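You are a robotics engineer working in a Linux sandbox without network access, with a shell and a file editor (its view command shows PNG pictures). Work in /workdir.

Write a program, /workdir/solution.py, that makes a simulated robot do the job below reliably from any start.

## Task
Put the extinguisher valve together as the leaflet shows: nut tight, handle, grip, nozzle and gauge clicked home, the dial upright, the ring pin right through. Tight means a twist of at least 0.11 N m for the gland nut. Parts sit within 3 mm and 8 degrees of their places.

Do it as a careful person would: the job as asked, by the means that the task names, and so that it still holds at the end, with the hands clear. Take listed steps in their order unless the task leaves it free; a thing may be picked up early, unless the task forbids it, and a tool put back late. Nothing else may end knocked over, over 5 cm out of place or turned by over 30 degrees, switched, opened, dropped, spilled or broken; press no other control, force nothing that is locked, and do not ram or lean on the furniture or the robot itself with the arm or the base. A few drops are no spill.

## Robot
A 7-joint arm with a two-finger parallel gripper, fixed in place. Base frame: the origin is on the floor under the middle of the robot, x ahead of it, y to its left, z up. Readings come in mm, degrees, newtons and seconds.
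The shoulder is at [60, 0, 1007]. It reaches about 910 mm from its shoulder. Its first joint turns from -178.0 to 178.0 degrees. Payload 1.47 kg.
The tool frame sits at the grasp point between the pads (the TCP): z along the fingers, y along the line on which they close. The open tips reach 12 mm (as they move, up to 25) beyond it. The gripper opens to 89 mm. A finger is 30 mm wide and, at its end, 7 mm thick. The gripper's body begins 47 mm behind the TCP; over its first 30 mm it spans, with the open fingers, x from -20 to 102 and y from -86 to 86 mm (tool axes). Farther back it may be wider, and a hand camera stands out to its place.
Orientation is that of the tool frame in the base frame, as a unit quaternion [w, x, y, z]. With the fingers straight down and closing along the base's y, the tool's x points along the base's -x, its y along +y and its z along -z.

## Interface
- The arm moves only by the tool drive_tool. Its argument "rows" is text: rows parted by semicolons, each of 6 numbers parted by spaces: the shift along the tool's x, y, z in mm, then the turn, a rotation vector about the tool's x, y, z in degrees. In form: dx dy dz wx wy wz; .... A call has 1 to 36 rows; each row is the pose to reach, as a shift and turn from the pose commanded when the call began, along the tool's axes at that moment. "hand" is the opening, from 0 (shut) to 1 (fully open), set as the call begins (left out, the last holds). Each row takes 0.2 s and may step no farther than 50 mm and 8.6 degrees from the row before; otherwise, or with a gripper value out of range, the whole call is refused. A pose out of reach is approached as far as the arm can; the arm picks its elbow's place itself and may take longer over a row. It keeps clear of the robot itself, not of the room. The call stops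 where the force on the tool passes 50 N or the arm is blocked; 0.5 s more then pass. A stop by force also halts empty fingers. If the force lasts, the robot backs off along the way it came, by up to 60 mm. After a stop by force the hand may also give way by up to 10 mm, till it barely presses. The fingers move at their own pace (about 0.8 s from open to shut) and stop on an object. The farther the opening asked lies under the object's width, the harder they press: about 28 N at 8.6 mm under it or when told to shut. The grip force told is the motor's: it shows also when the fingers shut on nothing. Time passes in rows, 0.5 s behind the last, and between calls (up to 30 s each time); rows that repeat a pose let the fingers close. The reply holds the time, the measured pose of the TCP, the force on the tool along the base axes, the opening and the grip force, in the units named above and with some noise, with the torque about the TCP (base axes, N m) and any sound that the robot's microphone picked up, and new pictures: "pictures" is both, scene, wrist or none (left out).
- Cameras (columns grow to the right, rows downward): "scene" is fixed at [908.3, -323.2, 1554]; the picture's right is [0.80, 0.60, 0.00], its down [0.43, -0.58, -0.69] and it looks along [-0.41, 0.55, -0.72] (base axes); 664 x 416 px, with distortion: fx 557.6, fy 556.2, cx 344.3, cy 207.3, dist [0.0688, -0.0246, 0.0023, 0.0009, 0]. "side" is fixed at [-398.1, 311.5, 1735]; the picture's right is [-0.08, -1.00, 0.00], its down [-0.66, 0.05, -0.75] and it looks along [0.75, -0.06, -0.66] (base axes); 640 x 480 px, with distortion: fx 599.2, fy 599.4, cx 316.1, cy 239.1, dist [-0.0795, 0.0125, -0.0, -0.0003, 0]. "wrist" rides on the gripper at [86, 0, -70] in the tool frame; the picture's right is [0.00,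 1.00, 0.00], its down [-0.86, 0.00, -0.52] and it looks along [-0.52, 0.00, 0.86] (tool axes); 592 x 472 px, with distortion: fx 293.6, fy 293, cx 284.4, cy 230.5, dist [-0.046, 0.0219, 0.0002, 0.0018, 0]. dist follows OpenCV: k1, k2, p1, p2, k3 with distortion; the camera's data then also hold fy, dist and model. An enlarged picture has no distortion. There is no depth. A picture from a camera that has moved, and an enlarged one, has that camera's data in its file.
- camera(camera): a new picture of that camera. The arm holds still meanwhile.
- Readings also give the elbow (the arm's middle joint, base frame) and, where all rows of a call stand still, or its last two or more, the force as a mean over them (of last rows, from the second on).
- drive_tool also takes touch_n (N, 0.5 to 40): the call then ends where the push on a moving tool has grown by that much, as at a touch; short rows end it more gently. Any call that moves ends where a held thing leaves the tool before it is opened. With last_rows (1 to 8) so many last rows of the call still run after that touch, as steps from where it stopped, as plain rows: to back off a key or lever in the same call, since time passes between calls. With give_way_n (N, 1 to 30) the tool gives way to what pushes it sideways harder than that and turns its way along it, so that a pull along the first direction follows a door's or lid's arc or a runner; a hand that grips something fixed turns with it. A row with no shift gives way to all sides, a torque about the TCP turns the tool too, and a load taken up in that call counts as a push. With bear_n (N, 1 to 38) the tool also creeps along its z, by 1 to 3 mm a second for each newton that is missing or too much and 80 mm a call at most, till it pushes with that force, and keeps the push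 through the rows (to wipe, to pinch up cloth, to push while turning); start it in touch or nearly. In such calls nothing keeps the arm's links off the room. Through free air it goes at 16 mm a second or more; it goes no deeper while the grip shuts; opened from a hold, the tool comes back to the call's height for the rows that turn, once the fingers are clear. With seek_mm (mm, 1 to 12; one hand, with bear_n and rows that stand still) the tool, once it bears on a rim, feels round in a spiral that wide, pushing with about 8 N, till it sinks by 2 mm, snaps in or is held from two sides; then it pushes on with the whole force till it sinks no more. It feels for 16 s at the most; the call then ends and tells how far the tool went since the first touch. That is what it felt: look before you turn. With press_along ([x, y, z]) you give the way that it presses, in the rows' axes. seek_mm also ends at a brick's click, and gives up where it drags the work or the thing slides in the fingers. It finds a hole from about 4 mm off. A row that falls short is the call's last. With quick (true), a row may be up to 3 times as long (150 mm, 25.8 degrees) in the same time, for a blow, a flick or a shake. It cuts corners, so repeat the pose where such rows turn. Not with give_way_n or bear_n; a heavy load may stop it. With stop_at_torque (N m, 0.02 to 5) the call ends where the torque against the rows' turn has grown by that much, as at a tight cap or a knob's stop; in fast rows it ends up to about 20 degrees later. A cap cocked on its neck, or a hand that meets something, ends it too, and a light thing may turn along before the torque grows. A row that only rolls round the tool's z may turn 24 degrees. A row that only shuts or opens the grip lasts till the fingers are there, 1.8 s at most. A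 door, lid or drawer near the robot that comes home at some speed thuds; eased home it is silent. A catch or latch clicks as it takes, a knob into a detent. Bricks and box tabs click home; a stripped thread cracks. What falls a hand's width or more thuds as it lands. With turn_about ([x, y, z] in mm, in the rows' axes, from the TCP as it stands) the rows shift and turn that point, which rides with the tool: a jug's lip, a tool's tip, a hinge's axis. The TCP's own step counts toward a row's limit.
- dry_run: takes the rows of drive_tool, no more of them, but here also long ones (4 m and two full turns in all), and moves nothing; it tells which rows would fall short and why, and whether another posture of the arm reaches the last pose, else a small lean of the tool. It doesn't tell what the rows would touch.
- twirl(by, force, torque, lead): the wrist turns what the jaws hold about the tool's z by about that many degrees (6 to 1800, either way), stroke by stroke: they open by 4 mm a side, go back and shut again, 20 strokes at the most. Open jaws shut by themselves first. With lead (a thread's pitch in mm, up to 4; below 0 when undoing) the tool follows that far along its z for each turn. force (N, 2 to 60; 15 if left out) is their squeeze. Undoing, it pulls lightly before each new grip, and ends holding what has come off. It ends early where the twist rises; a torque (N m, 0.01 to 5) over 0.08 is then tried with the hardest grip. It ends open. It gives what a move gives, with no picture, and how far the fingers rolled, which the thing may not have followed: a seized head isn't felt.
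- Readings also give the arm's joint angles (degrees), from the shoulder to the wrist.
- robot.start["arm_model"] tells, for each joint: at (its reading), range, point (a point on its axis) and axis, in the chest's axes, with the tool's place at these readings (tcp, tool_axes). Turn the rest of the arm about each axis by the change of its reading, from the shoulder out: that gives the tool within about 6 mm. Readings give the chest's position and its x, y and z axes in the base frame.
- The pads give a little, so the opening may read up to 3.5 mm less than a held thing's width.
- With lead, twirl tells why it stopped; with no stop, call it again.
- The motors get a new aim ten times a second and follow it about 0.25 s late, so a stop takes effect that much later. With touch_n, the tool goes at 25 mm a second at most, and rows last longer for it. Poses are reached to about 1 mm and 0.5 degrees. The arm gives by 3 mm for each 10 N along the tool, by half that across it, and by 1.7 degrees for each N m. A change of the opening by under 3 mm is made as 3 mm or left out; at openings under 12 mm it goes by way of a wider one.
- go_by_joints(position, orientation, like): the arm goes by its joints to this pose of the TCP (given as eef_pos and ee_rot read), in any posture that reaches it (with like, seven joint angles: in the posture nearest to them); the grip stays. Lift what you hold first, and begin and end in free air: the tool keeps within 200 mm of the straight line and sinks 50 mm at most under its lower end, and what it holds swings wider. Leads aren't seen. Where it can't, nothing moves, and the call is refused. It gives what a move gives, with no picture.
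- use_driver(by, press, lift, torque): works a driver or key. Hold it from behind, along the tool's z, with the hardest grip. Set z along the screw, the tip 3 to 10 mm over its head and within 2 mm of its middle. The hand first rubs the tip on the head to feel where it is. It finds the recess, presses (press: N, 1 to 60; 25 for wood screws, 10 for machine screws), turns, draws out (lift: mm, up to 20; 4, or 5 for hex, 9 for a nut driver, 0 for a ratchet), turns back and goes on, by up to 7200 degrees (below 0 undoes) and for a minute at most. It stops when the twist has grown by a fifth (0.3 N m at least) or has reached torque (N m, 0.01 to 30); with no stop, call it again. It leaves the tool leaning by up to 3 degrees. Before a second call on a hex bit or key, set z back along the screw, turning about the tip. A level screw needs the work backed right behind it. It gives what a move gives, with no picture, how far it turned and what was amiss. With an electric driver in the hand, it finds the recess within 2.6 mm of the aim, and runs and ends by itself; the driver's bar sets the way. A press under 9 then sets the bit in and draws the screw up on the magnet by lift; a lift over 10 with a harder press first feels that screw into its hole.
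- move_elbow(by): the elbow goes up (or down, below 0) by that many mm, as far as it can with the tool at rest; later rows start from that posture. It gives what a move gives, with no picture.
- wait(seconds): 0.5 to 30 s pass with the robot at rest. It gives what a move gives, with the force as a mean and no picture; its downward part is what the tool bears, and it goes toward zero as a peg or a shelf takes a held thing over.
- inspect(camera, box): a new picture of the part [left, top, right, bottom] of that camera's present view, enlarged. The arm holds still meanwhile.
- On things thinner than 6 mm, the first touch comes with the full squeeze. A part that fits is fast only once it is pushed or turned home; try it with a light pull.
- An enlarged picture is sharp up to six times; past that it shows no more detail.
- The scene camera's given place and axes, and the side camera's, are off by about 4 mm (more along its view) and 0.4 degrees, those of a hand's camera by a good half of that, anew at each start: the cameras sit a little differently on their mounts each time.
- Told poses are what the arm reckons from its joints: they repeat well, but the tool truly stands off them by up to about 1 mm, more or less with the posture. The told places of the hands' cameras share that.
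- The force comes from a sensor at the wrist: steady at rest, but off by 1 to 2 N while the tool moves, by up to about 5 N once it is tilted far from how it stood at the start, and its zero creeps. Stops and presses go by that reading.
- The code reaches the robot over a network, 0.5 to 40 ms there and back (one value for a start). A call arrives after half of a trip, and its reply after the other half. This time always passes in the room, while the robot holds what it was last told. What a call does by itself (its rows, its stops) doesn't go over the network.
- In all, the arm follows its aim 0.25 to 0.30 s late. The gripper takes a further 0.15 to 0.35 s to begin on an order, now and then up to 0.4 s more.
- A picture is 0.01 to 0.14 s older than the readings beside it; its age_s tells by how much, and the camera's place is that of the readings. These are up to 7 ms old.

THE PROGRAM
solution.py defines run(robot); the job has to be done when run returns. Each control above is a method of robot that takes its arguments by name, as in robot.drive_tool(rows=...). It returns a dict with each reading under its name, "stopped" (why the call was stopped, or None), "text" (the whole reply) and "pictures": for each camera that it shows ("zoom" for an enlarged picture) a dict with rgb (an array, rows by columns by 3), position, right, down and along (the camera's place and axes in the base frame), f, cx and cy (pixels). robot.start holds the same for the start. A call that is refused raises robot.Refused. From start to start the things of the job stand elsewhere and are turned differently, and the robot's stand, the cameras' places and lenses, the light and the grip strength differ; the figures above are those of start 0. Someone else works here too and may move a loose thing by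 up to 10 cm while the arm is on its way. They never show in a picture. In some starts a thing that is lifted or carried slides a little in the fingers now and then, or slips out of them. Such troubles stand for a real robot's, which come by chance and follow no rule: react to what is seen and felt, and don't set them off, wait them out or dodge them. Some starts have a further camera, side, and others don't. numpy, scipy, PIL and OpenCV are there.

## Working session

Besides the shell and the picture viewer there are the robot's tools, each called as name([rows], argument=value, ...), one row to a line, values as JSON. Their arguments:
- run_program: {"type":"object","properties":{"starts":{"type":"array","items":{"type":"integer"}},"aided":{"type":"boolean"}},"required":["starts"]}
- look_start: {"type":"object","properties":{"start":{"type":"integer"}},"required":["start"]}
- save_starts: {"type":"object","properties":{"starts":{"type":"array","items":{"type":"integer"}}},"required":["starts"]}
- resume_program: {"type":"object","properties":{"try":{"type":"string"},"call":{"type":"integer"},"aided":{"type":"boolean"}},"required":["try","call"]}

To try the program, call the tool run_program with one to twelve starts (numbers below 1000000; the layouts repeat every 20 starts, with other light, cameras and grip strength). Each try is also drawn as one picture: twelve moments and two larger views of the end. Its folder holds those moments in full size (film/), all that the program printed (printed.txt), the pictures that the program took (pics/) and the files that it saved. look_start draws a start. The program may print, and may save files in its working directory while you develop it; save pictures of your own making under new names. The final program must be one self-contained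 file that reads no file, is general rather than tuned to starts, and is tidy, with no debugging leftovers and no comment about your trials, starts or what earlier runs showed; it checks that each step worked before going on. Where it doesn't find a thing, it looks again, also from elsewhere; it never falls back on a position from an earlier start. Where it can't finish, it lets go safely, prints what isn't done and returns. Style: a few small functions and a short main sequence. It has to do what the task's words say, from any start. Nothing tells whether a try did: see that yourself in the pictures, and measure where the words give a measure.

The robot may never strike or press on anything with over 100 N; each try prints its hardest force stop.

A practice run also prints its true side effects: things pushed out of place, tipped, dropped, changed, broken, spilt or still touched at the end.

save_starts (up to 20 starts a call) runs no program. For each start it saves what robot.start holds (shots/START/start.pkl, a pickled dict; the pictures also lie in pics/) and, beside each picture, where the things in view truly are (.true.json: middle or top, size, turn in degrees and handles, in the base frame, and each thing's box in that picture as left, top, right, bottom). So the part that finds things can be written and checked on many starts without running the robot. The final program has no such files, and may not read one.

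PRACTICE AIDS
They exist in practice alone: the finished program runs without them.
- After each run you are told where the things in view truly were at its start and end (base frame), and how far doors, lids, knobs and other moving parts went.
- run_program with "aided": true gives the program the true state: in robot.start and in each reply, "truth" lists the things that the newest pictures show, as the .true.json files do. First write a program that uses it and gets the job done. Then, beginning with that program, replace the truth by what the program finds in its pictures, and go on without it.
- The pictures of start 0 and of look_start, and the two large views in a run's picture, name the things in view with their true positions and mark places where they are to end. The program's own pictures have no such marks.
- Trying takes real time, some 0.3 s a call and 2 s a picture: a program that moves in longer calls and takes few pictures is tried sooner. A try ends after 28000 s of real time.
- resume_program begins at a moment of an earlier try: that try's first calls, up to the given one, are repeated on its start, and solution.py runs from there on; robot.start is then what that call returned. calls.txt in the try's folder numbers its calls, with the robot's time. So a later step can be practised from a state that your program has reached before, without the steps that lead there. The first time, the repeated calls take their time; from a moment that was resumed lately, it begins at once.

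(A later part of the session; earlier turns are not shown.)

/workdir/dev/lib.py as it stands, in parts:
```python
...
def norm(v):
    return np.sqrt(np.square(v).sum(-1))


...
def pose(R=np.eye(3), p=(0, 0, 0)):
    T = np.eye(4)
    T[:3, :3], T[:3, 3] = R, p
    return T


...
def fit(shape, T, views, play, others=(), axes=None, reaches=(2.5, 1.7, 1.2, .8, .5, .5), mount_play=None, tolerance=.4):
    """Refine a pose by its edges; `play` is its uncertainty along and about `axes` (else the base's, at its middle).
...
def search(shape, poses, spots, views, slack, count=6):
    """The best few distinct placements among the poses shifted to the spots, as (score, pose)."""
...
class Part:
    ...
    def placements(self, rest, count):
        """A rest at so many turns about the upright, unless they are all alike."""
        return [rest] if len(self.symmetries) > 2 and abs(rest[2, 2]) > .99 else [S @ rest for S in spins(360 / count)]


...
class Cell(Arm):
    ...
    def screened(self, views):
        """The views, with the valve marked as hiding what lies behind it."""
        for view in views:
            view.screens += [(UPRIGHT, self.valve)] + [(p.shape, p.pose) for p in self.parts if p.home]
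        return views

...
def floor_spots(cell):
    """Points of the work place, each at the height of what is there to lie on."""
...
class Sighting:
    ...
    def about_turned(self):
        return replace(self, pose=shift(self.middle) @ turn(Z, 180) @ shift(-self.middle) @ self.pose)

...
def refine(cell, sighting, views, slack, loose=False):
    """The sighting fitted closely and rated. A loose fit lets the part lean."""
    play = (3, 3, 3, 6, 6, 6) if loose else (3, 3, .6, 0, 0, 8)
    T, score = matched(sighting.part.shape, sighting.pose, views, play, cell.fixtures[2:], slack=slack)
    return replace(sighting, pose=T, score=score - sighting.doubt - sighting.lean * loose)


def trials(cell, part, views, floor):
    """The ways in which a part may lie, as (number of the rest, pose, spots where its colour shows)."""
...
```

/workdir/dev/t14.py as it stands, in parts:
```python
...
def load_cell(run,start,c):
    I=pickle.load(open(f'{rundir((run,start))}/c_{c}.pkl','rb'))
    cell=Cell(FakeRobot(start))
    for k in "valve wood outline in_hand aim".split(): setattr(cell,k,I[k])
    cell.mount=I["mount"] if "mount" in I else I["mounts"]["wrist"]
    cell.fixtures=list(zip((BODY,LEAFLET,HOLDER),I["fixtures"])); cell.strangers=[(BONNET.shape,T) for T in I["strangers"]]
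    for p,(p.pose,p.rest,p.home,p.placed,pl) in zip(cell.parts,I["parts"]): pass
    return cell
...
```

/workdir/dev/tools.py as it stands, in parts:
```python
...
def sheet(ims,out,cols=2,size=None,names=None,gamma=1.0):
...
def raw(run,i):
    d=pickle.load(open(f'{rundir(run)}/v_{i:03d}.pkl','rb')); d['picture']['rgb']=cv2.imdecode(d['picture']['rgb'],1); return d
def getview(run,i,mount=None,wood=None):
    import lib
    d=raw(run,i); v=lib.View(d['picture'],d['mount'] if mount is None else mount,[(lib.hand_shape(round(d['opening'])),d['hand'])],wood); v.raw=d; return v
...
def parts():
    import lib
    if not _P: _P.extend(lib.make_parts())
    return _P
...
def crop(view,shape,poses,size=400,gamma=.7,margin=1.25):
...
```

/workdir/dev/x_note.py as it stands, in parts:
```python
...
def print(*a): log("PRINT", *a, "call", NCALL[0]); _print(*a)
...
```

run_program(starts=[0,2,3,5,16,17], aided=true)

```text
start 0: the program ran to its end; ended at 1568 s after 695 calls; force stops 0; side effects: none; picture: runs/035_start0/film.png
truly, at the start (base frame, mm): valve spring middle [662.0, 330.0, 762.0], turned 8.0 degrees; valve stem middle [870.0, 199.0, 772.0], turned 142.0 degrees; ring pin middle [718.0, 150.0, 791.0], turned -41.0 degrees; gland nut middle [506.0, 187.0, 758.0], turned 143.0 degrees; carrying handle middle [553.0, 392.0, 769.0], turned -157.0 degrees; squeeze grip middle [395.0, 352.0, 758.0], turned -130.0 degrees; pressure gauge middle [745.0, 228.0, 762.0], turned 174.0 degrees; nozzle middle [722.0, 63.0, 786.0], turned 138.0 degrees
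truly, at the end (base frame, mm): valve spring middle [617.0, 284.0, 826.0], turned 44.0 degrees; valve stem middle [617.0, 285.0, 851.0], turned -65.0 degrees; ring pin middle [718.0, 150.0, 791.0], turned -41.0 degrees; gland nut middle [617.0, 284.0, 848.0], turned 15.0 degrees; carrying handle middle [853.0, 190.0, 769.0], turned -152.0 degrees; squeeze grip middle [395.0, 352.0, 758.0], turned -130.0 degrees; pressure gauge middle [745.0, 228.0, 762.0], turned 174.0 degrees; nozzle middle [722.0, 63.0, 786.0], turned 138.0 degrees
the spring slipped out of the fingers; trying again
the stem slipped out of the fingers; trying again
the gland nut slipped out of the fingers; trying again
the handle slipped out of the fingers; trying again
Stopped: the handle could not be fitted. Not done: handle, grip, ring pin, gauge, nozzle.

start 2: the program ran to its end; ended at 2063 s after 1108 calls; force stops 0; side effects: none; picture: runs/035_start2/film.png
truly, at the start (base frame, mm): valve spring middle [642.0, 187.0, 762.0], turned 7.0 degrees; valve stem middle [606.0, 221.0, 772.0], turned -73.0 degrees; ring pin middle [702.0, 92.0, 791.0], turned -62.0 degrees; gland nut middle [533.0, -40.0, 758.0], turned 146.0 degrees; carrying handle middle [516.0, 294.0, 769.0], turned -173.0 degrees; squeeze grip middle [363.0, 154.0, 758.0], turned 158.0 degrees; pressure gauge middle [683.0, -148.0, 762.0], turned -45.0 degrees; nozzle middle [719.0, -86.0, 759.0], turned -79.0 degrees; valve parts holder middle [661.0, 36.0, 762.0], turned -62.0 degrees
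truly, at the end (base frame, mm): valve spring middle [545.0, 142.0, 826.0], turned -76.0 degrees; valve stem middle [545.0, 143.0, 851.0], turned -50.0 degrees; ring pin middle [529.0, 144.0, 870.0], turned -45.0 degrees; gland nut middle [546.0, 143.0, 848.0], turned 125.0 degrees; carrying handle middle [523.0, 166.0, 855.0], turned -45.0 degrees; squeeze grip middle [525.0, 164.0, 882.0], turned -45.0 degrees; pressure gauge middle [523.0, 120.0, 811.0], turned -45.0 degrees; nozzle middle [580.0, 108.0, 810.0], turned 41.0 degrees; valve parts holder middle [661.0, 36.0, 763.0], turned -62.0 degrees
the spring slipped out of the fingers; trying again
the stem slipped out of the fingers; trying again
the gland nut slipped out of the fingers; trying again
the handle slipped out of the fingers; trying again
the handle slipped out of the fingers; trying again
the grip slipped out of the fingers; trying again
the grip slipped out of the fingers; trying again
the ring pin slipped out of the fingers; trying again
the gauge slipped out of the fingers; trying again
the nozzle slipped out of the fingers; trying again

start 3: the program ran to its end; ended at 2040 s after 1090 calls; force stops 0; side effects: none; picture: runs/035_start3/film.png
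truly, at the start (base frame, mm): valve spring middle [441.0, -227.0, 757.0], turned 0.0 degrees; valve stem middle [516.0, -334.0, 772.0], turned -84.0 degrees; ring pin middle [469.0, -273.0, 791.0], turned -91.0 degrees; gland nut middle [331.0, -76.0, 758.0], turned 138.0 degrees; carrying handle middle [518.0, 23.0, 769.0], turned 65.0 degrees; squeeze grip middle [354.0, 54.0, 758.0], turned -100.0 degrees; pressure gauge middle [545.0, -241.0, 762.0], turned -21.0 degrees; nozzle middle [442.0, -402.0, 759.0], turned 150.0 degrees; valve parts holder middle [406.0, -303.0, 762.0], turned -91.0 degrees; tap bonnet middle [417.0, -495.0, 759.0], turned 90.0 degrees; tap plunger middle [427.0, -560.0, 773.0], turned 90.0 degrees; tap bonnet middle [487.0, -495.0, 759.0], turned 90.0 degrees; tap spring middle [427.0, -625.0, 767.0], turned 90.0 degrees; tap plunger middle [487.0, -560.0, 773.0], turned 90.0 degrees
truly, at the end (base frame, mm): valve spring middle [438.0, -134.0, 826.0], turned -93.0 degrees; valve stem middle [438.0, -135.0, 851.0], turned -42.0 degrees; ring pin middle [426.0, -123.0, 870.0], turned -90.0 degrees; gland nut middle [437.0, -135.0, 848.0], turned -34.0 degrees; carrying handle middle [437.0, -102.0, 855.0], turned -90.0 degrees; squeeze grip middle [437.0, -105.0, 882.0], turned -90.0 degrees; pressure gauge middle [405.0, -135.0, 811.0], turned -90.0 degrees; nozzle middle [438.0, -184.0, 811.0], turned 3.0 degrees; valve parts holder middle [407.0, -303.0, 763.0], turned -91.0 degrees; tap bonnet middle [417.0, -495.0, 759.0], turned 90.0 degrees; tap plunger middle [427.0, -560.0, 773.0], turned 90.0 degrees; tap bonnet middle [487.0, -495.0, 759.0], turned 90.0 degrees; tap spring middle [427.0, -625.0, 767.0], turned 90.0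 degrees; tap plunger middle [487.0, -560.0, 773.0], turned 90.0 degrees
the spring slipped out of the fingers; trying again
the stem slipped out of the fingers; trying again
the gland nut slipped out of the fingers; trying again
the handle slipped out of the fingers; trying again
the handle is no longer where it was; trying again
the grip slipped out of the fingers; trying again
the ring pin slipped out of the fingers; trying again
the gauge slipped out of the fingers; trying again
the nozzle slipped out of the fingers; trying again

start 5: the program ran to its end; ended at 1830 s after 976 calls; force stops 0; side effects: none; picture: runs/035_start5/film.png
truly, at the start (base frame, mm): valve spring middle [503.0, 62.0, 762.0], turned -178.0 degrees; valve stem middle [346.0, 274.0, 772.0], turned 18.0 degrees; ring pin middle [608.0, 216.0, 791.0], turned -43.0 degrees; gland nut middle [440.0, 176.0, 758.0], turned -122.0 degrees; carrying handle middle [390.0, 413.0, 769.0], turned -70.0 degrees; squeeze grip middle [270.0, 338.0, 758.0], turned -94.0 degrees; pressure gauge middle [725.0, 114.0, 762.0], turned 67.0 degrees; nozzle middle [673.0, 57.0, 759.0], turned -98.0 degrees; leaflet middle [717.0, 399.0, 883.0], turned -52.0 degrees
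truly, at the end (base frame, mm): valve spring middle [475.0, 284.0, 826.0], turned -50.0 degrees; valve stem middle [475.0, 285.0, 851.0], turned 64.0 degrees; ring pin middle [459.0, 285.0, 870.0], turned -45.0 degrees; gland nut middle [475.0, 284.0, 848.0], turned 81.0 degrees; carrying handle middle [452.0, 307.0, 855.0], turned -45.0 degrees; squeeze grip middle [454.0, 305.0, 882.0], turned -45.0 degrees; pressure gauge middle [453.0, 262.0, 811.0], turned -45.0 degrees; nozzle middle [509.0, 250.0, 811.0], turned -133.0 degrees; leaflet middle [717.0, 399.0, 883.0], turned -52.0 degrees
the spring slipped out of the fingers; trying again
the stem slipped out of the fingers; trying again
the gland nut slipped out of the fingers; trying again
the handle slipped out of the fingers; trying again
the grip slipped out of the fingers; trying again
the ring pin slipped out of the fingers; trying again
the gauge slipped out of the fingers; trying again
the nozzle slipped out of the fingers; trying again

start 16: the program ran to its end; ended at 1672 s after 891 calls; force stops 0; side effects: none; picture: runs/035_start16/film.png
truly, at the start (base frame, mm): valve spring middle [21.0, 528.0, 762.0], turned -62.0 degrees; valve stem middle [244.0, 433.0, 772.0], turned 6.0 degrees; ring pin middle [288.0, 635.0, 791.0], turned -7.0 degrees; gland nut middle [296.0, 426.0, 758.0], turned -119.0 degrees; carrying handle middle [156.0, 645.0, 769.0], turned -167.0 degrees; squeeze grip middle [167.0, 435.0, 758.0], turned -133.0 degrees; pressure gauge middle [426.0, 669.0, 762.0], turned -132.0 degrees; nozzle middle [415.0, 518.0, 759.0], turned -158.0 degrees
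truly, at the end (base frame, mm): valve spring middle [135.0, 537.0, 826.0], turned -142.0 degrees; valve stem middle [136.0, 537.0, 851.0], turned -117.0 degrees; ring pin middle [123.0, 526.0, 870.0], turned 1.0 degrees; gland nut middle [135.0, 537.0, 848.0], turned -54.0 degrees; carrying handle middle [103.0, 537.0, 855.0], turned 0.0 degrees; squeeze grip middle [105.0, 537.0, 882.0], turned 0.0 degrees; pressure gauge middle [135.0, 505.0, 811.0], turned 0.0 degrees; nozzle middle [184.0, 536.0, 810.0], turned 83.0 degrees
the spring slipped out of the fingers; trying again
the stem slipped out of the fingers; trying again
the gland nut slipped out of the fingers; trying again
the hand was held up on its way; trying again
the grip is no longer where it was; trying again
the grip slipped out of the fingers; trying again
the ring pin slipped out of the fingers; trying again
the hand was held up on its way; trying again
the nozzle slipped out of the fingers; trying again

start 17: the program ran to its end; ended at 2932 s after 1776 calls; force stops 0; side effects: none; picture: runs/035_start17/film.png
truly, at the start (base frame, mm): valve spring middle [453.0, 82.0, 762.0], turned 151.0 degrees; valve stem middle [409.0, 130.0, 772.0], turned -122.0 degrees; ring pin middle [665.0, 147.0, 791.0], turned -63.0 degrees; gland nut middle [371.0, 185.0, 758.0], turned -8.0 degrees; carrying handle middle [403.0, 378.0, 769.0], turned 99.0 degrees; squeeze grip middle [293.0, 293.0, 758.0], turned -170.0 degrees; pressure gauge middle [684.0, 20.0, 762.0], turned -137.0 degrees; nozzle middle [627.0, 11.0, 759.0], turned -88.0 degrees; leaflet middle [671.0, 404.0, 883.0], turned -39.0 degrees; valve parts holder middle [624.0, 91.0, 762.0], turned -63.0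 degrees
truly, at the end (base frame, mm): valve spring middle [476.0, 214.0, 826.0], turned -106.0 degrees; valve stem middle [476.0, 213.0, 851.0], turned -53.0 degrees; ring pin middle [665.0, 147.0, 791.0], turned -63.0 degrees; gland nut middle [475.0, 214.0, 848.0], turned 142.0 degrees; carrying handle middle [452.0, 237.0, 855.0], turned -45.0 degrees; squeeze grip middle [305.0, 328.0, 757.0], turned 68.0 degrees; pressure gauge middle [684.0, 20.0, 762.0], turned -137.0 degrees; nozzle middle [627.0, 11.0, 759.0], turned -88.0 degrees; leaflet middle [671.0, 404.0, 883.0], turned -39.0 degrees; valve parts holder middle [624.0, 91.0, 762.0], turned -63.0 degrees
the spring slipped out of the fingers; trying again
the spring was not gripped properly; trying again
the stem slipped out of the fingers; trying again
the gland nut slipped out of the fingers; trying again
the handle slipped out of the fingers; trying again
the grip slipped out of the fingers; trying again
the grip did not go in; trying again
the grip did not go in; trying again
the grip did not go in; trying again
the grip did not go in; trying again
the grip did not go in; trying again
the grip did not go in; trying again
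the grip did not go in; trying again
the grip did not go in; trying again
the grip did not go in; trying again
the grip did not go in; trying again
the grip did not go in; trying again
the grip did not go in; trying again
the grip did not go in; trying again
the grip did not go in; trying again
the grip did not go in; trying again
the grip did not go in; trying again
the grip did not go in; trying again
Stopped: the grip could not be fitted. Not done: grip, ring pin, gauge, nozzle.
```

```bash
cd /workdir; grep -E "^PLAN|DRAG|PRINT|DROPPED" runs/035_start0/log.txt | cut -c1-120 | tail -26; echo; grep -E "^PLAN|DRAG|PRINT|DROPPED|^  [a-z]" runs/035_start17/log.txt | cut -c1-130 | sed -n '/PLAN handle/,$p' | head -70
```

```text
PLAN stem rest 0 SEAT 12.2 w 8 tilts [60, 37] at [  86. -126.    6.] call 201
PLAN gland nut rest 0 SEAT 2.2 w 27 tilts [0, 0] at [ -10. -147.    8.] call 235
DROPPED gland nut [  65. -107.   14.] 90 call 250
PRINT the gland nut slipped out of the fingers; trying again call 251
PLAN gland nut rest 1 SEAT 4.7 w 27 tilts [59, 29] at [  64. -107.   13.] call 290
PLAN handle rest 1 STOPOVER 4.9 w 45.7 tilts [41, 48] at [-122.   30.   19.] call 346
DROPPED handle [228. 123.  18.] 90 call 361
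PRINT the handle slipped out of the fingers; trying again call 362
  DRAG  call 394
  DRAG  call 411
  DRAG  call 429
  DRAG  call 447
  DRAG  call 465
  DRAG  call 483
  DRAG  call 501
  DRAG  call 519
  DRAG  call 537
  DRAG  call 555
  DRAG  call 573
  DRAG  call 591
  DRAG  call 609
  DRAG  call 627
  DRAG  call 645
  DRAG  call 663
  DRAG  call 681
PRINT Stopped: the handle could not be fitted. Not done: handle, grip, ring pin, gauge, nozzle. call 691

PLAN handle rest 0 STOPOVER 6.5 w 45.7 tilts [35, 54] at [-168.   66.   18.] call 403
  pregrasp handle p114 0.92 moved [-0.4  0.1  0. ] turn [ 0.  -0.3 -0. ] err [0.8 0.1 0.6] tilt 90/90
DROPPED handle [-62.  73.  27.] 0 call 420
PRINT the handle slipped out of the fingers; trying again call 421
PLAN handle rest 0 SEAT 0.5 w 37.6 tilts [0, 0] at [-63.  72.  27.] call 453
  pregrasp handle p129 0.77 moved [ 0.4  0.6 -0. ] turn [-0.  -0.   0.3] err [0.5 0.2 0.2] tilt 0/0
  inhand handle p130 0.83 moved [ 0.1  0.1 -0.1] turn [ 0.1 -0.2 -0.1] err [-0.1  0.  -0.1] tilt 0/0
  host  p130 0.00 moved [-0.4  0.1  0.3] turn [ 0. -0. -0.]
  left 2.3  call 471
  pressed 0.3 clicked call 481
  final handle p132 0.75 moved [-0.1  0.1 -0.1] turn [-0.2  0.1  0.1] err [-0.7  0.7  1.2] tilt 0/0
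PLAN grip rest 0 SEAT 3.2 w 27.8 tilts [0, 0] at [-186.  -73.    8.] call 494
  pregrasp grip p135 0.88 moved [-0.   0.2  0. ] turn [-0.  -0.  -0.1] err [0.7 1.1 0.2] tilt 0/0
DROPPED grip [-169.  -41.    7.] 175 call 514
PRINT the grip slipped out of the fingers; trying again call 515
  final grip p137 0.29 moved [ 0.1 -0.3  8.2] turn [-0.5  0.1 -0.6] err [-140.3  -40.6 -133.1] tilt 175/0
PLAN grip rest 0 SEAT 3.6 w 27.8 tilts [0, 0] at [-169.  -43.    8.] call 553
  pregrasp grip p152 0.76 moved [ 0.1 -0.3  0. ] turn [ 0.  -0.  -0.3] err [ 0.   2.3 -1. ] tilt 175/0
  inhand grip p153 0.79 moved [-0.2 -0.3  0. ] turn [-0.1 -0.2  0.2] err [ 2.4 -0.4 -0.5] tilt 175/0
  host  p153 0.00 moved [-0.3  0.2  0.2] turn [ 0. -0.  0.]
  left -0.2  call 569
  pressed -2.9  call 581
  inhand grip p154 0.83 moved [ 0.1 -0.2 -0.2] turn [-0.  -0.4  0.1] err [ 2.5  0.3 -1.3] tilt 171/1
  host  p154 0.00 moved [-0.4  0.1  0.2] turn [ 0. -0.  0.]
  left -2.6  call 587
  pressed -2.9  call 592
PRINT the grip did not go in; trying again call 593
  inhand grip p155 0.63 moved [-0.1 -0.1  0.2] turn [ 0.   0.1 -0.2] err [-2.4  1.2 -1.3] tilt 171/0
PLAN grip rest 0 SEAT 2.6 w 27.8 tilts [0, 0] at [-199.  -42.    8.] call 608
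  pregrasp grip p158 0.76 moved [-0.   0.2  0. ] turn [-0. -0.  0.] err [-3.9  2.9 -0.9] tilt 175/0
  inhand grip p159 0.93 moved [-0.2 -0.3  0.3] turn [-0.   0.3  0.2] err [ 5.1 -0.  -1.3] tilt 175/0
  host  p159 0.00 moved [-0.1 -0.1 -0. ] turn [-0.  0. -0.]
  left 0.2  call 624
  pressed -2.6  call 636
  inhand grip p160 0.87 moved [ 0.4 -0.1  0. ] turn [-0.  -0.3  0.1] err [ 5.2 -0.2 -1.3] tilt 171/0
  host  p160 0.00 moved [-0.1  0.1 -0.1] turn [-0.  0. -0.]
  left -2.1  call 642
  pressed -2.6  call 654
PRINT the grip did not go in; trying again call 655
  inhand grip p161 0.67 moved [-1.   0.4  0.5] turn [ 0.  -0.2 -0.2] err [-3.   2.3 -1.5] tilt 171/0
PLAN grip rest 0 SEAT 3.6 w 27.8 tilts [0, 0] at [-201.  -41.    8.] call 705
  pregrasp grip p176 0.80 moved [0.1 0.  0. ] turn [-0.  0.  0.] err [-2.6  2.7 -0.8] tilt 175/0
  inhand grip p177 0.90 moved [-0.5 -0.2  0.3] turn [-0.   0.4  0.2] err [ 4.3  0.1 -0.6] tilt 175/1
  host  p177 0.00 moved [-0.1  0.2 -0. ] turn [-0.  0. -0.]
  left -0.2  call 719
  pressed -2.2  call 732
  inhand grip p178 0.89 moved [ 0.4 -0.1 -0.1] turn [-0.  -0.6  0.1] err [ 3.5  0.1 -1.1] tilt 171/1
  host  p178 0.00 moved [-0.  -0.   0.1] turn [-0.  0. -0.]
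  left -1.2  call 738
  pressed -2.1  call 751
PRINT the grip did not go in; trying again call 752
  inhand grip p179 0.70 moved [-0.2 -0.2  0.6] turn [ 0.   0.1 -0.2] err [-3.4  1.7 -1.7] tilt 171/0
PLAN grip rest 0 SEAT 4.6 w 27.8 tilts [0, 0] at [-202.  -39.    8.] call 767
  pregrasp grip p182 0.79 moved [-0.6  0.1  0. ] turn [-0. -0. -0.] err [-0.3  1.3 -0.8] tilt 175/0
  inhand grip p183 0.92 moved [-0.  -0.2  0.7] turn [-0.   0.4  0.1] err [ 1.6  0.3 -1.3] tilt 175/1
  host  p183 0.00 moved [-0.2 -0.  -0. ] turn [-0. -0. -0.]
  left 0.2  call 783
  pressed -1.7  call 796
  inhand grip p184 0.87 moved [ 0.3  0.2 -0. ] turn [ 0.  -0.4 -0.2] err [ 1.3  0.2 -2.4] tilt 171/0
  host  p184 0.00 moved [-0.2  0.1 -0.1] turn [ 0.  0. -0.]
  left -1.1  call 802
  pressed -1.6  call 814
PRINT the grip did not go in; trying again call 815
  inhand grip p185 0.75 moved [-0.5  0.2  0.4] turn [ 0.  -0.1 -0.1] err [-0.5  0.2 -3.5] tilt 171/0
PLAN grip rest 0 SEAT 4.6 w 27.8 tilts [0, 0] at [-200.  -40.    8.] call 830
  pregrasp grip p188 0.80 moved [ 0.5 -0.2  0.1] turn [ 0.  -0.  -0.1] err [-1.6  1.7 -1.1] tilt 175/0
  inhand grip p189 0.81 moved [ 0.3 -0.3 -0.1] turn [-0.1  0.1  0.1] err [ 2.   0.  -0.9] tilt 175/0
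  host  p189 0.00 moved [-0.4  0.1  0.1] turn [ 0. -0.  0.]
  left -0.4  call 845
  pressed -2.4  call 858
```

```bash
cd /workdir; sed -n '/DRAG  call 394/,/DRAG  call 429/p' runs/035_start0/log.txt | cut -c1-150 | head -42; grep -A9 DRAG runs/035_start0/log.txt | grep -o '| \[.*' | uniq | cut -c1-50 | head -30
```

```text
  DRAG  call 394
    395 [drive] t=802.9 r=829 [269.9   6.9 113.5] w 0.0 F [ 0.1  0.1 -0.2] | [228. 123.  18.] 90/-157.0   
    396 [drive] t=804.3 r=830 [270.2   7.1 177.9] w 0.0 F [ 0.1 -0.  -0.2] | [228. 123.  18.] 90/-157.0   
    397 [go_by] t=807.1 r=831 [217.5  67.6 176.5] w 0.0 F [ 0.  -0.   0.3] | [228. 123.  18.] 90/-157.0   
    398 [drive] t=811.4 r=833 [217.6  67.8  86.7] w 0.0 F [ 0.4  0.1 -0. ] | [228. 123.  18.] 90/-157.0   
    399 [drive] t=813.8 r=834 [217.8  68.1  62.6] w 0.0 F [ 0.2  0.1 -0. ] | [227. 122.  19.] 90/-157.0   
    400 [drive] t=814.7 r=835 [217.8  68.   62.4] w 0.0 F [ 0.4  0.1 -0. ] | [227. 122.  19.] 90/-157.0   
    401 [drive] t=815.7 r=836 [217.9  68.3  62.4] w 0.0 F [ 0.1 -0.3  2.7] | [227. 122.  19.] 90/-157.0   
    402 [drive] t=818.0 r=837 [231.8  47.8  62.4] w 0.0 F [-0.3  1.1  2.8] | [241. 102.  20.] 90/-157.0   
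    403 [drive] t=819.4 r=838 [231.9  47.2  90.4] w 0.0 F [ 0.2  0.1 -0. ] | [241. 100.  19.] 90/-157.0   
CHECKPOINT handle 403
    404 [drive] t=820.7 r=839 [231.6  47.  131.3] w 0.0 F [-0.1 -0.1  0.1] | [241. 100.  19.] 90/-157.0   
    405 [go_by] t=821.7 r=840 [174.7  65.9 154.2] w 0.0 F [0.7 0.1 0.4] | [241. 100.  19.] 90/-157.0   
    406 [drive] t=823.5 r=841 [174.   66.5 154.3] w 88.6 F [0.3 0.  0.1] | [241. 100.  19.] 90/-157.0   
    407 [picture 108]
    408 [drive] t=825.2 r=842 [173.9  66.6 183.5] w 88.6 F [ 0.4  0.1 -0.1] | [241. 100.  19.] 90/-157.0   
    409 [go_by] t=827.2 r=843 [280.4 -14.6 177.7] w 88.6 F [ 0.1 -0.1 -0.1] | [241. 100.  19.] 90/-157.0   
    410 [drive] t=829.1 r=844 [282.  -15.4 114. ] w 88.6 F [ 0.4  0.1 -0.2] | [241. 100.  19.] 90/-157.0   
    411 [picture 109]
  DRAG  call 411
    412 [drive] t=846.9 r=873 [282.  -15.4 113.8] w 0.0 F [0.3 0.1 0.1] | [241. 100.  19.] 90/-157.0   
    413 [drive] t=848.4 r=874 [281.1 -15.5 227.9] w 0.0 F [-0.1 -0.3 -0.4] | [241. 100.  19.] 90/-157.0   
    414 [go_by] t=850.2 r=875 [241.1   0.8 152.6] w 0.0 F [ 0.3  0.1 -0. ] | [241. 100.  19.] 90/-157.0   
    415 [go_by] t=852.0 r=876 [226.4  71.8 228.5] w 0.0 F [ 0.4 -0.2  0.3] | [241. 100.  19.] 90/-157.0   
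    416 [drive] t=858.3 r=879 [225.3  71.2  85.9] w 0.0 F [ 0.5 -0.2  0.4] | [241. 100.  19.] 90/-157.0   
    417 [drive] t=860.6 r=881 [225.5  71.2  64.1] w 0.0 F [ 0.1 -0.6  2.9] | [241. 101.  19.] 90/-157.0   
    418 [drive] t=861.6 r=882 [225.5  71.5  64.1] w 0.0 F [-0.2 -0.1  1. ] | [241. 101.  19.] 90/-157.0  stopped in row 2: the force on the tool chang
    419 [drive] t=862.6 r=882 [225.6  71.7  64.1] w 0.0 F [-0.7 -1.1  4.2] | [241. 101.  19.] 90/-157.0   
    420 [drive] t=864.9 r=884 [249.   67.6  64.2] w 0.0 F [-1.6 -0.1  4.8] | [264.  98.  19.] 90/-156.0   
    421 [drive] t=866.0 r=885 [250.2  66.9  91.2] w 0.0 F [-0.1  0.1  0.2] | [264.  97.  19.] 90/-156.0   
CHECKPOINT handle 421
    422 [drive] t=867.2 r=886 [250.3  66.1 132.8] w 0.0 F [ 0.1 -0.1  0.2] | [264.  97.  19.] 90/-156.0   
    423 [go_by] t=870.0 r=887 [196.   62.  156.2] w 0.0 F [0.2 0.2 0.2] | [264.  97.  19.] 90/-156.0   
    424 [drive] t=871.8 r=888 [196.   62.1 156.3] w 88.9 F [0.1 0.1 0. ] | [264.  97.  19.] 90/-156.0   
    425 [picture 110]
    426 [drive] t=873.5 r=890 [196.5  62.  182.9] w 88.9 F [-0.1  0.2  0.1] | [264.  97.  19.] 90/-156.0   
    427 [go_by] t=875.4 r=891 [301.  -22.  178.1] w 88.9 F [-0.2 -0.1  0.1] | [264.  97.  19.] 90/-156.0   
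    428 [drive] t=876.6 r=891 [302.1 -23.6 115.1] w 88.9 F [0.1 0.2 0.1] | [264.  97.  19.] 90/-156.0   
    429 [picture 111]
  DRAG  call 429
| [228. 123.  18.] 90/-157.0   
| [227. 122.  19.] 90/-157.0   
| [241. 102.  20.] 90/-157.0   
| [241. 100.  19.] 90/-157.0   
| [241. 101.  19.] 90/-157.0   
| [241. 101.  19.] 90/-157.0  stopped in row 2: th
| [241. 101.  19.] 90/-157.0   
| [264.  98.  19.] 90/-156.0   
| [264.  97.  19.] 90/-156.0   
| [264.  97.  19.] 90/-156.0  stopped in row 9: th
| [264.  97.  19.] 90/-156.0   
| [238. 104.  19.] 90/-156.0   
| [239. 102.  19.] 90/-156.0   
| [239. 102.  19.] 90/-156.0  stopped in row 10: t
| [239. 102.  19.] 90/-156.0  stopped in row 2: th
| [239. 102.  19.] 90/-156.0   
| [263.  97.  19.] 90/-155.0   
| [262.  96.  19.] 90/-155.0   
| [263.  97.  19.] 90/-155.0  stopped in row 10: t
| [263.  97.  19.] 90/-155.0  stopped in row 3: th
| [262.  97.  19.] 90/-155.0   
| [240. 102.  19.] 90/-155.0   
| [239. 102.  19.] 90/-155.0   
| [238. 102.  19.] 90/-155.0  stopped in row 10: t
| [238. 102.  19.] 90/-155.0  stopped in row 2: th
| [238. 102.  19.] 90/-155.0   
| [258.  90.  19.] 90/-154.0   
| [258.  88.  19.] 90/-155.0   
| [258.  88.  19.] 90/-155.0  stopped in row 9: th
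| [258.  88.  19.] 90/-155.0  stopped in row 2: th
```

```bash
cd /workdir; cat dev/t16.py; sed -n '/DROPPED grip/,/PLAN grip/p' runs/035_start17/log.txt | grep -E "picture|CHECK" | tr '\n' ' '; grep -n "def " dev/tools.py
```

```text
"""t16.py RUN START CHECKPOINT PIC PART: replay an examine"""
from tools import *
import lib
from lib import *
from t14 import load_cell
run,start,c,k,pi=map(int,sys.argv[1:6])
cell=load_cell(run,start,c); part=cell.parts[pi]
M=cell.mount@nudge(np.array(eval(os.environ.get('M','[0]*6'))))
views=[getview((run,start),j,M,cell.wood) for j in (k,k+1)]
t=[t for t in views[0].raw['truth'] if (sys.argv[6] if sys.argv[6:] else part.name.split()[-1]) in t['name'] and not t['name'].startswith('tap')][0]; middle=np.array(t['centre']); print(t)
floor=floor_spots(cell); floor=floor[norm((floor-middle)[:,:2])<part.shape.radius+20]
views=cell.screened(views)
for n,rest,spots in trials(cell,part,views,floor) if os.environ.get('V') else ():
    print('rest',n,len(spots),[('%.2f'%s,(apply(T,part.shape.middle)-middle).round(0).tolist(),round(clearance(part.shape,T,cell.fixtures,0),1)) for s,T in search(part.shape,part.placements(rest,max(16,int(part.shape.radius))),spots,views,2.4)])
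F=recognise(cell,views,2.4,floor,part,[part.pose] if part.pose is not None and not os.environ.get("NOPRIOR") else [shift(9000*X)])
for f in F: print(f.part.name,f.rest,'%.2f'%f.score,(f.middle-middle).round(1),'tilt %.1f'%angle(f.pose[:3,2],Z))
F=F[:4]
if F: sheet([crop(v,f.part.shape,[f.pose],350,margin=1.6) for v in views for f in F],'v/a.png',len(F),names=['%s %d %.2f'%(f.part.name,f.rest,f.score) for v in views for f in F])
if os.environ.get('ALL'):
    for T in [part.pose]+[f.pose for f in F[:1]]:
        print('start tilt %.1f'%angle(T[:3,2],Z),(apply(T,part.shape.middle)-middle).round(1))
        for play in ((3, 3, .6, 0, 0, 8),(3, 3, 3, 6, 6, 6)):
            U,s=matched(part.shape,T,views,play,cell.fixtures[2:]); print(play,'%.2f'%s,'tilt %.1f'%angle(U[:3,2],Z),(apply(U,part.shape.middle)-middle).round(1))
    521 [picture 136]     523 [picture 137] CHECKPOINT grip 523     526 [picture 138]     528 [picture 139]     530 [picture 140]     532 [picture 141]     534 [picture 142]     536 [picture 143]     539 [picture 144]     541 [picture 145]     543 [picture 146]     545 [picture 147]     547 [picture 148]     549 [picture 149]     551 [picture 150]     553 [picture 151] 3:def ray(p,u,v):
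9:def onz(p,u,v,z):
11:def tri(obs):
16:def load(run,name):
18:def sheet(ims,out,cols=2,size=None,names=None,gamma=1.0):
29:def rundir(run): return glob.glob(f'/workdir/runs/{int(run):03d}_*')[0]
30:def raw(run,i):
32:def getview(run,i,mount=None,wood=None):
35:def draw(view,things,colour=(0,255,0),im=None,scale=1):
43:def rundir(run):
46:def S(i): return (15 if i<10 else 16,i)
47:def info(i): return pickle.load(open(rundir(S(i))+'/s_all.pkl','rb'))
50:    def __init__(s,i): s.start=pickle.load(open(f'/workdir/shots/{i%20}/start.pkl','rb'))
51:    def camera(s,camera): return {'pictures':s.start['pictures']}
52:def offline(i):
58:def notes(run): return pickle.load(open(rundir(run)+'/notes.pkl','rb'))
60:def parts():
64:def things_of(n):
67:def crop(view,shape,poses,size=400,gamma=.7,margin=1.25):
```

```bash
cd /workdir; NOPRIOR=1 V=1 dev/py dev/t16.py 35 17 523 150 4 | cut -c1-300; ls runs/035_start17/c_*.pkl | head -20 | tr '\n' ' '
```

```text
{'name': 'squeeze grip', 'centre': [326.0, 304.0, 757.0], 'size': [116.0, 28.0, 16.0], 'yaw': 72.0, 'tilt': 175, 'foot_top_z': [744.0, 770.0]}
rest 0 562 [('0.86', [-2.0, -3.0, 1.0], np.float64(0.0)), ('0.66', [4.0, 16.0, 1.0], np.float64(0.0)), ('0.51', [7.0, 31.0, 1.0], np.float64(0.0)), ('0.41', [-12.0, 14.0, 1.0], np.float64(0.0)), ('0.34', [19.0, 8.0, 1.0], np.float64(0.0)), ('0.33', [-23.0, 1.0, 1.0], np.float64(0.0))]
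rest 1 664 [('0.62', [1.0, -8.0, 7.0], np.float64(0.0)), ('0.49', [2.0, 9.0, 7.0], np.float64(0.0)), ('0.47', [-14.0, 5.0, 7.0], np.float64(0.0)), ('0.41', [6.0, 25.0, 7.0], np.float64(0.0)), ('0.35', [-8.0, 20.0, 7.0], np.float64(0.0))]
rest 2 664 [('0.62', [-2.0, -10.0, 7.0], np.float64(0.0)), ('0.52', [-4.0, 7.0, 7.0], np.float64(0.0)), ('0.47', [10.0, 16.0, 7.0], np.float64(0.0))]
rest 3 613 [('0.78', [-4.0, -2.0, 6.0], np.float64(0.0)), ('0.63', [2.0, 13.0, 6.0], np.float64(0.0)), ('0.50', [8.0, 28.0, 6.0], np.float64(0.0)), ('0.35', [21.0, 5.0, 6.0], np.float64(0.0)), ('0.31', [-15.0, 12.0, 6.0], np.float64(0.0))]
grip 0 0.85 [-1.5 -1.3  0.9] tilt 0.0
runs/035_start17/c_1040.pkl runs/035_start17/c_1125.pkl runs/035_start17/c_119.pkl runs/035_start17/c_1191.pkl runs/035_start17/c_1252.pkl runs/035_start17/c_1340.pkl runs/035_start17/c_1401.pkl runs/035_start17/c_1462.pkl runs/035_start17/c_1556.pkl runs/035_start17/c_1622.pkl runs/035_start17/c_1684.pkl runs/035_start17/c_185.pkl runs/035_start17/c_214.pkl runs/035_start17/c_272.pkl runs/035_start17/c_300.pkl runs/035_start17/c_353.pkl runs/035_start17/c_385.pkl runs/035_start17/c_398.pkl runs/035_start17/c_421.pkl runs/035_start17/c_488.pkl 
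```

```bash
cd /workdir; cat dev/t30.py; sed -n 28,42p dev/tools.py; sed -n 58,80p dev/tools.py
```

```text
"""t30.py RUN START CHECKPOINT PART PICS..: fits of every rest near the true place"""
from tools import *
import lib
from lib import *
from t14 import load_cell
run,start,c,pi=map(int,sys.argv[1:5]); ks=list(map(int,sys.argv[5:]))
cell=load_cell(run,start,c); part=cell.parts[pi]
views=cell.screened([getview((run,start),j,None,cell.wood) for j in ks])
t=[t for v in views for t in v.raw['truth'] if part.name.split()[-1] in t['name'] and not t['name'].startswith('tap')][0]; middle=np.array(t['centre']); print(t)
floor=floor_spots(cell); floor=floor[norm((floor-middle)[:,:2])<part.shape.radius+20]
slack=float(os.environ.get('SLACK',3)); best=[]
for n,rest,spots in trials(cell,part,views,floor):
    F=search(part.shape,part.placements(rest,max(16,int(part.shape.radius))),spots,views,slack)
    R=[refine(cell,Sighting(part,T,n,s,0,0),views,slack) for s,T in F]; best+=R
    print('rest',n,len(spots),[('%.2f>%.2f'%(s,r.score),(r.middle-middle).round(0).tolist()) for (s,T),r in zip(F,R)])
b=max(best,key=lambda f:f.score)
vs=[v for v in views if v.read(v.clear,middle[None])[0]>0]
sheet([crop(v,part.shape,P,350,margin=1.6) if P else crop(v,part.shape,[b.pose],350,margin=1.6,plain=True) for P in ([b.pose],) for v in vs[:4]],'v/a.png',4)
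    cv2.imwrite(out,np.vstack([np.hstack(g[i:i+cols]) for i in range(0,len(g),cols)]))
def rundir(run): return glob.glob(f'/workdir/runs/{int(run):03d}_*')[0]
def raw(run,i):
    d=pickle.load(open(f'{rundir(run)}/v_{i:03d}.pkl','rb')); d['picture']['rgb']=cv2.imdecode(d['picture']['rgb'],1); return d
def getview(run,i,mount=None,wood=None):
    import lib
    d=raw(run,i); v=lib.View(d['picture'],d['mount'] if mount is None else mount,[(lib.hand_shape(round(d['opening'])),d['hand'])],wood); v.raw=d; return v
def draw(view,things,colour=(0,255,0),im=None,scale=1):
    import lib
    if im is None: im=cv2.resize(view.rgb,None,fx=scale,fy=scale,interpolation=cv2.INTER_CUBIC)
    for shape,T in things:
        p,_=lib.visible_edges(shape,T,view)
        for u,v in (view.project(p)[0]+.5)*scale-.5:
            if 0<=u<im.shape[1]-1 and 0<=v<im.shape[0]-1: im[int(round(v)),int(round(u))]=colour
    return im
def notes(run): return pickle.load(open(rundir(run)+'/notes.pkl','rb'))
_P=[]
def parts():
    import lib
    if not _P: _P.extend(lib.make_parts())
    return _P
def things_of(n):
    import lib
    return [(parts()[k].shape if isinstance(k,int) else lib.BONNET.shape if k=='BONNET' else getattr(lib,k),U) for k,U in n['things']]
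def crop(view,shape,poses,size=400,gamma=.7,margin=1.25):
    import lib
    cols=[(0,255,0),(255,0,255),(0,255,255)]
    uv=view.project(lib.apply(poses[0],shape.cloud))[0];c=(uv.min(0)+uv.max(0))/2;h=max((uv.max(0)-uv.min(0)).max()/2*margin,40);k=size/2/h
    im=cv2.warpAffine(view.rgb,np.array([[k,0,size/2-k*c[0]],[0,k,size/2-k*c[1]]]),(size,size),flags=cv2.INTER_CUBIC);im=(255*(im/255.)**gamma).astype(np.uint8)
    for T,col in zip(poses,cols):
        p,_=lib.visible_edges(shape,T,view);p=p[view.sees(p)]
        for u,v in (view.project(p)[0]-c)*k+size/2: cv2.circle(im,(int(round(u)),int(round(v))),1,col,-1)
    return im
```

```bash
cd /workdir; dev/py dev/t30.py 35 17 523 4 150 151 | cut -c1-200; cat > /tmp/g.py <<'EOF'
from tools import *
import lib
from lib import *
from t14 import load_cell
cell=load_cell(35,17,523); part=cell.parts[4]
views=cell.screened([getview((35,17),j,None,cell.wood) for j in (150,151)])
t=[t for v in views for t in v.raw['truth'] if 'grip' in t['name']][0]; m=np.array(t['centre'])
floor=floor_spots(cell); floor=floor[norm((floor-m)[:,:2])<part.shape.radius+20]
B=[]
for n,rest,spots in trials(cell,part,views,floor):
    if n in (0,3):
        F=search(part.shape,part.placements(rest,part.headings),spots,views,2.4)
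        R=[refine(cell,Sighting(part,T,n,s,0,0),views,2.4) for s,T in F[:1]]
        R+=[refine(cell,R[0].about_turned(),views,2.4)]
        for r in R: print(n,'%.2f'%r.score,(r.middle-m).round(1),np.degrees(np.arctan2(r.pose[1,0],r.pose[0,0])).round(), fit(part.shape,r.pose,views,(.1,)*6,tolerance=.6)[1].round(2))
        B.append(max(R,key=lambda r:r.score).pose)
sheet([crop(v,part.shape,[T] ,520,margin=1.05) if T is not None else None for v in views for T in B],'v/a.png',2)
EOF
dev/py /tmp/g.py
```

```text
{'name': 'squeeze grip', 'centre': [326.0, 304.0, 757.0], 'size': [116.0, 28.0, 16.0], 'yaw': 72.0, 'tilt': 175, 'foot_top_z': [744.0, 770.0]}
rest 0 562 [('0.87>0.88', [-2.0, -1.0, 1.0]), ('0.72>0.74', [3.0, 12.0, 1.0]), ('0.56>0.57', [7.0, 28.0, 1.0]), ('0.47>0.36', [-12.0, 13.0, 1.0]), ('0.38>0.35', [21.0, 10.0, 1.0]), ('0.35>0.37', [-23.
rest 1 664 [('0.65>0.57', [-2.0, -6.0, 7.0]), ('0.54>0.49', [1.0, 10.0, 7.0]), ('0.52>0.49', [-14.0, 5.0, 7.0]), ('0.41>0.44', [8.0, 25.0, 7.0]), ('0.35>0.36', [-8.0, 20.0, 7.0])]
rest 2 664 [('0.64>0.59', [-6.0, -2.0, 7.0]), ('0.53>0.56', [0.0, 11.0, 7.0]), ('0.47>0.37', [-20.0, 5.0, 7.0]), ('0.45>0.41', [15.0, 16.0, 7.0])]
rest 3 613 [('0.78>0.62', [-5.0, -2.0, 5.0]), ('0.63>0.51', [2.0, 14.0, 5.0]), ('0.53>0.51', [8.0, 27.0, 5.0]), ('0.38>0.33', [22.0, 4.0, 6.0]), ('0.37>0.31', [-9.0, 24.0, 6.0]), ('0.31>0.29', [-19.0,
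0 0.85 [-1.5 -1.3  0.9] 72.0 0.77
0 0.67 [-0.9 -0.4  0.9] -107.0 0.53
3 0.54 [-5.1 -1.6  5.4] -106.0 0.4
3 0.50 [-4.8 -1.3  5.4] 73.0 0.37
```

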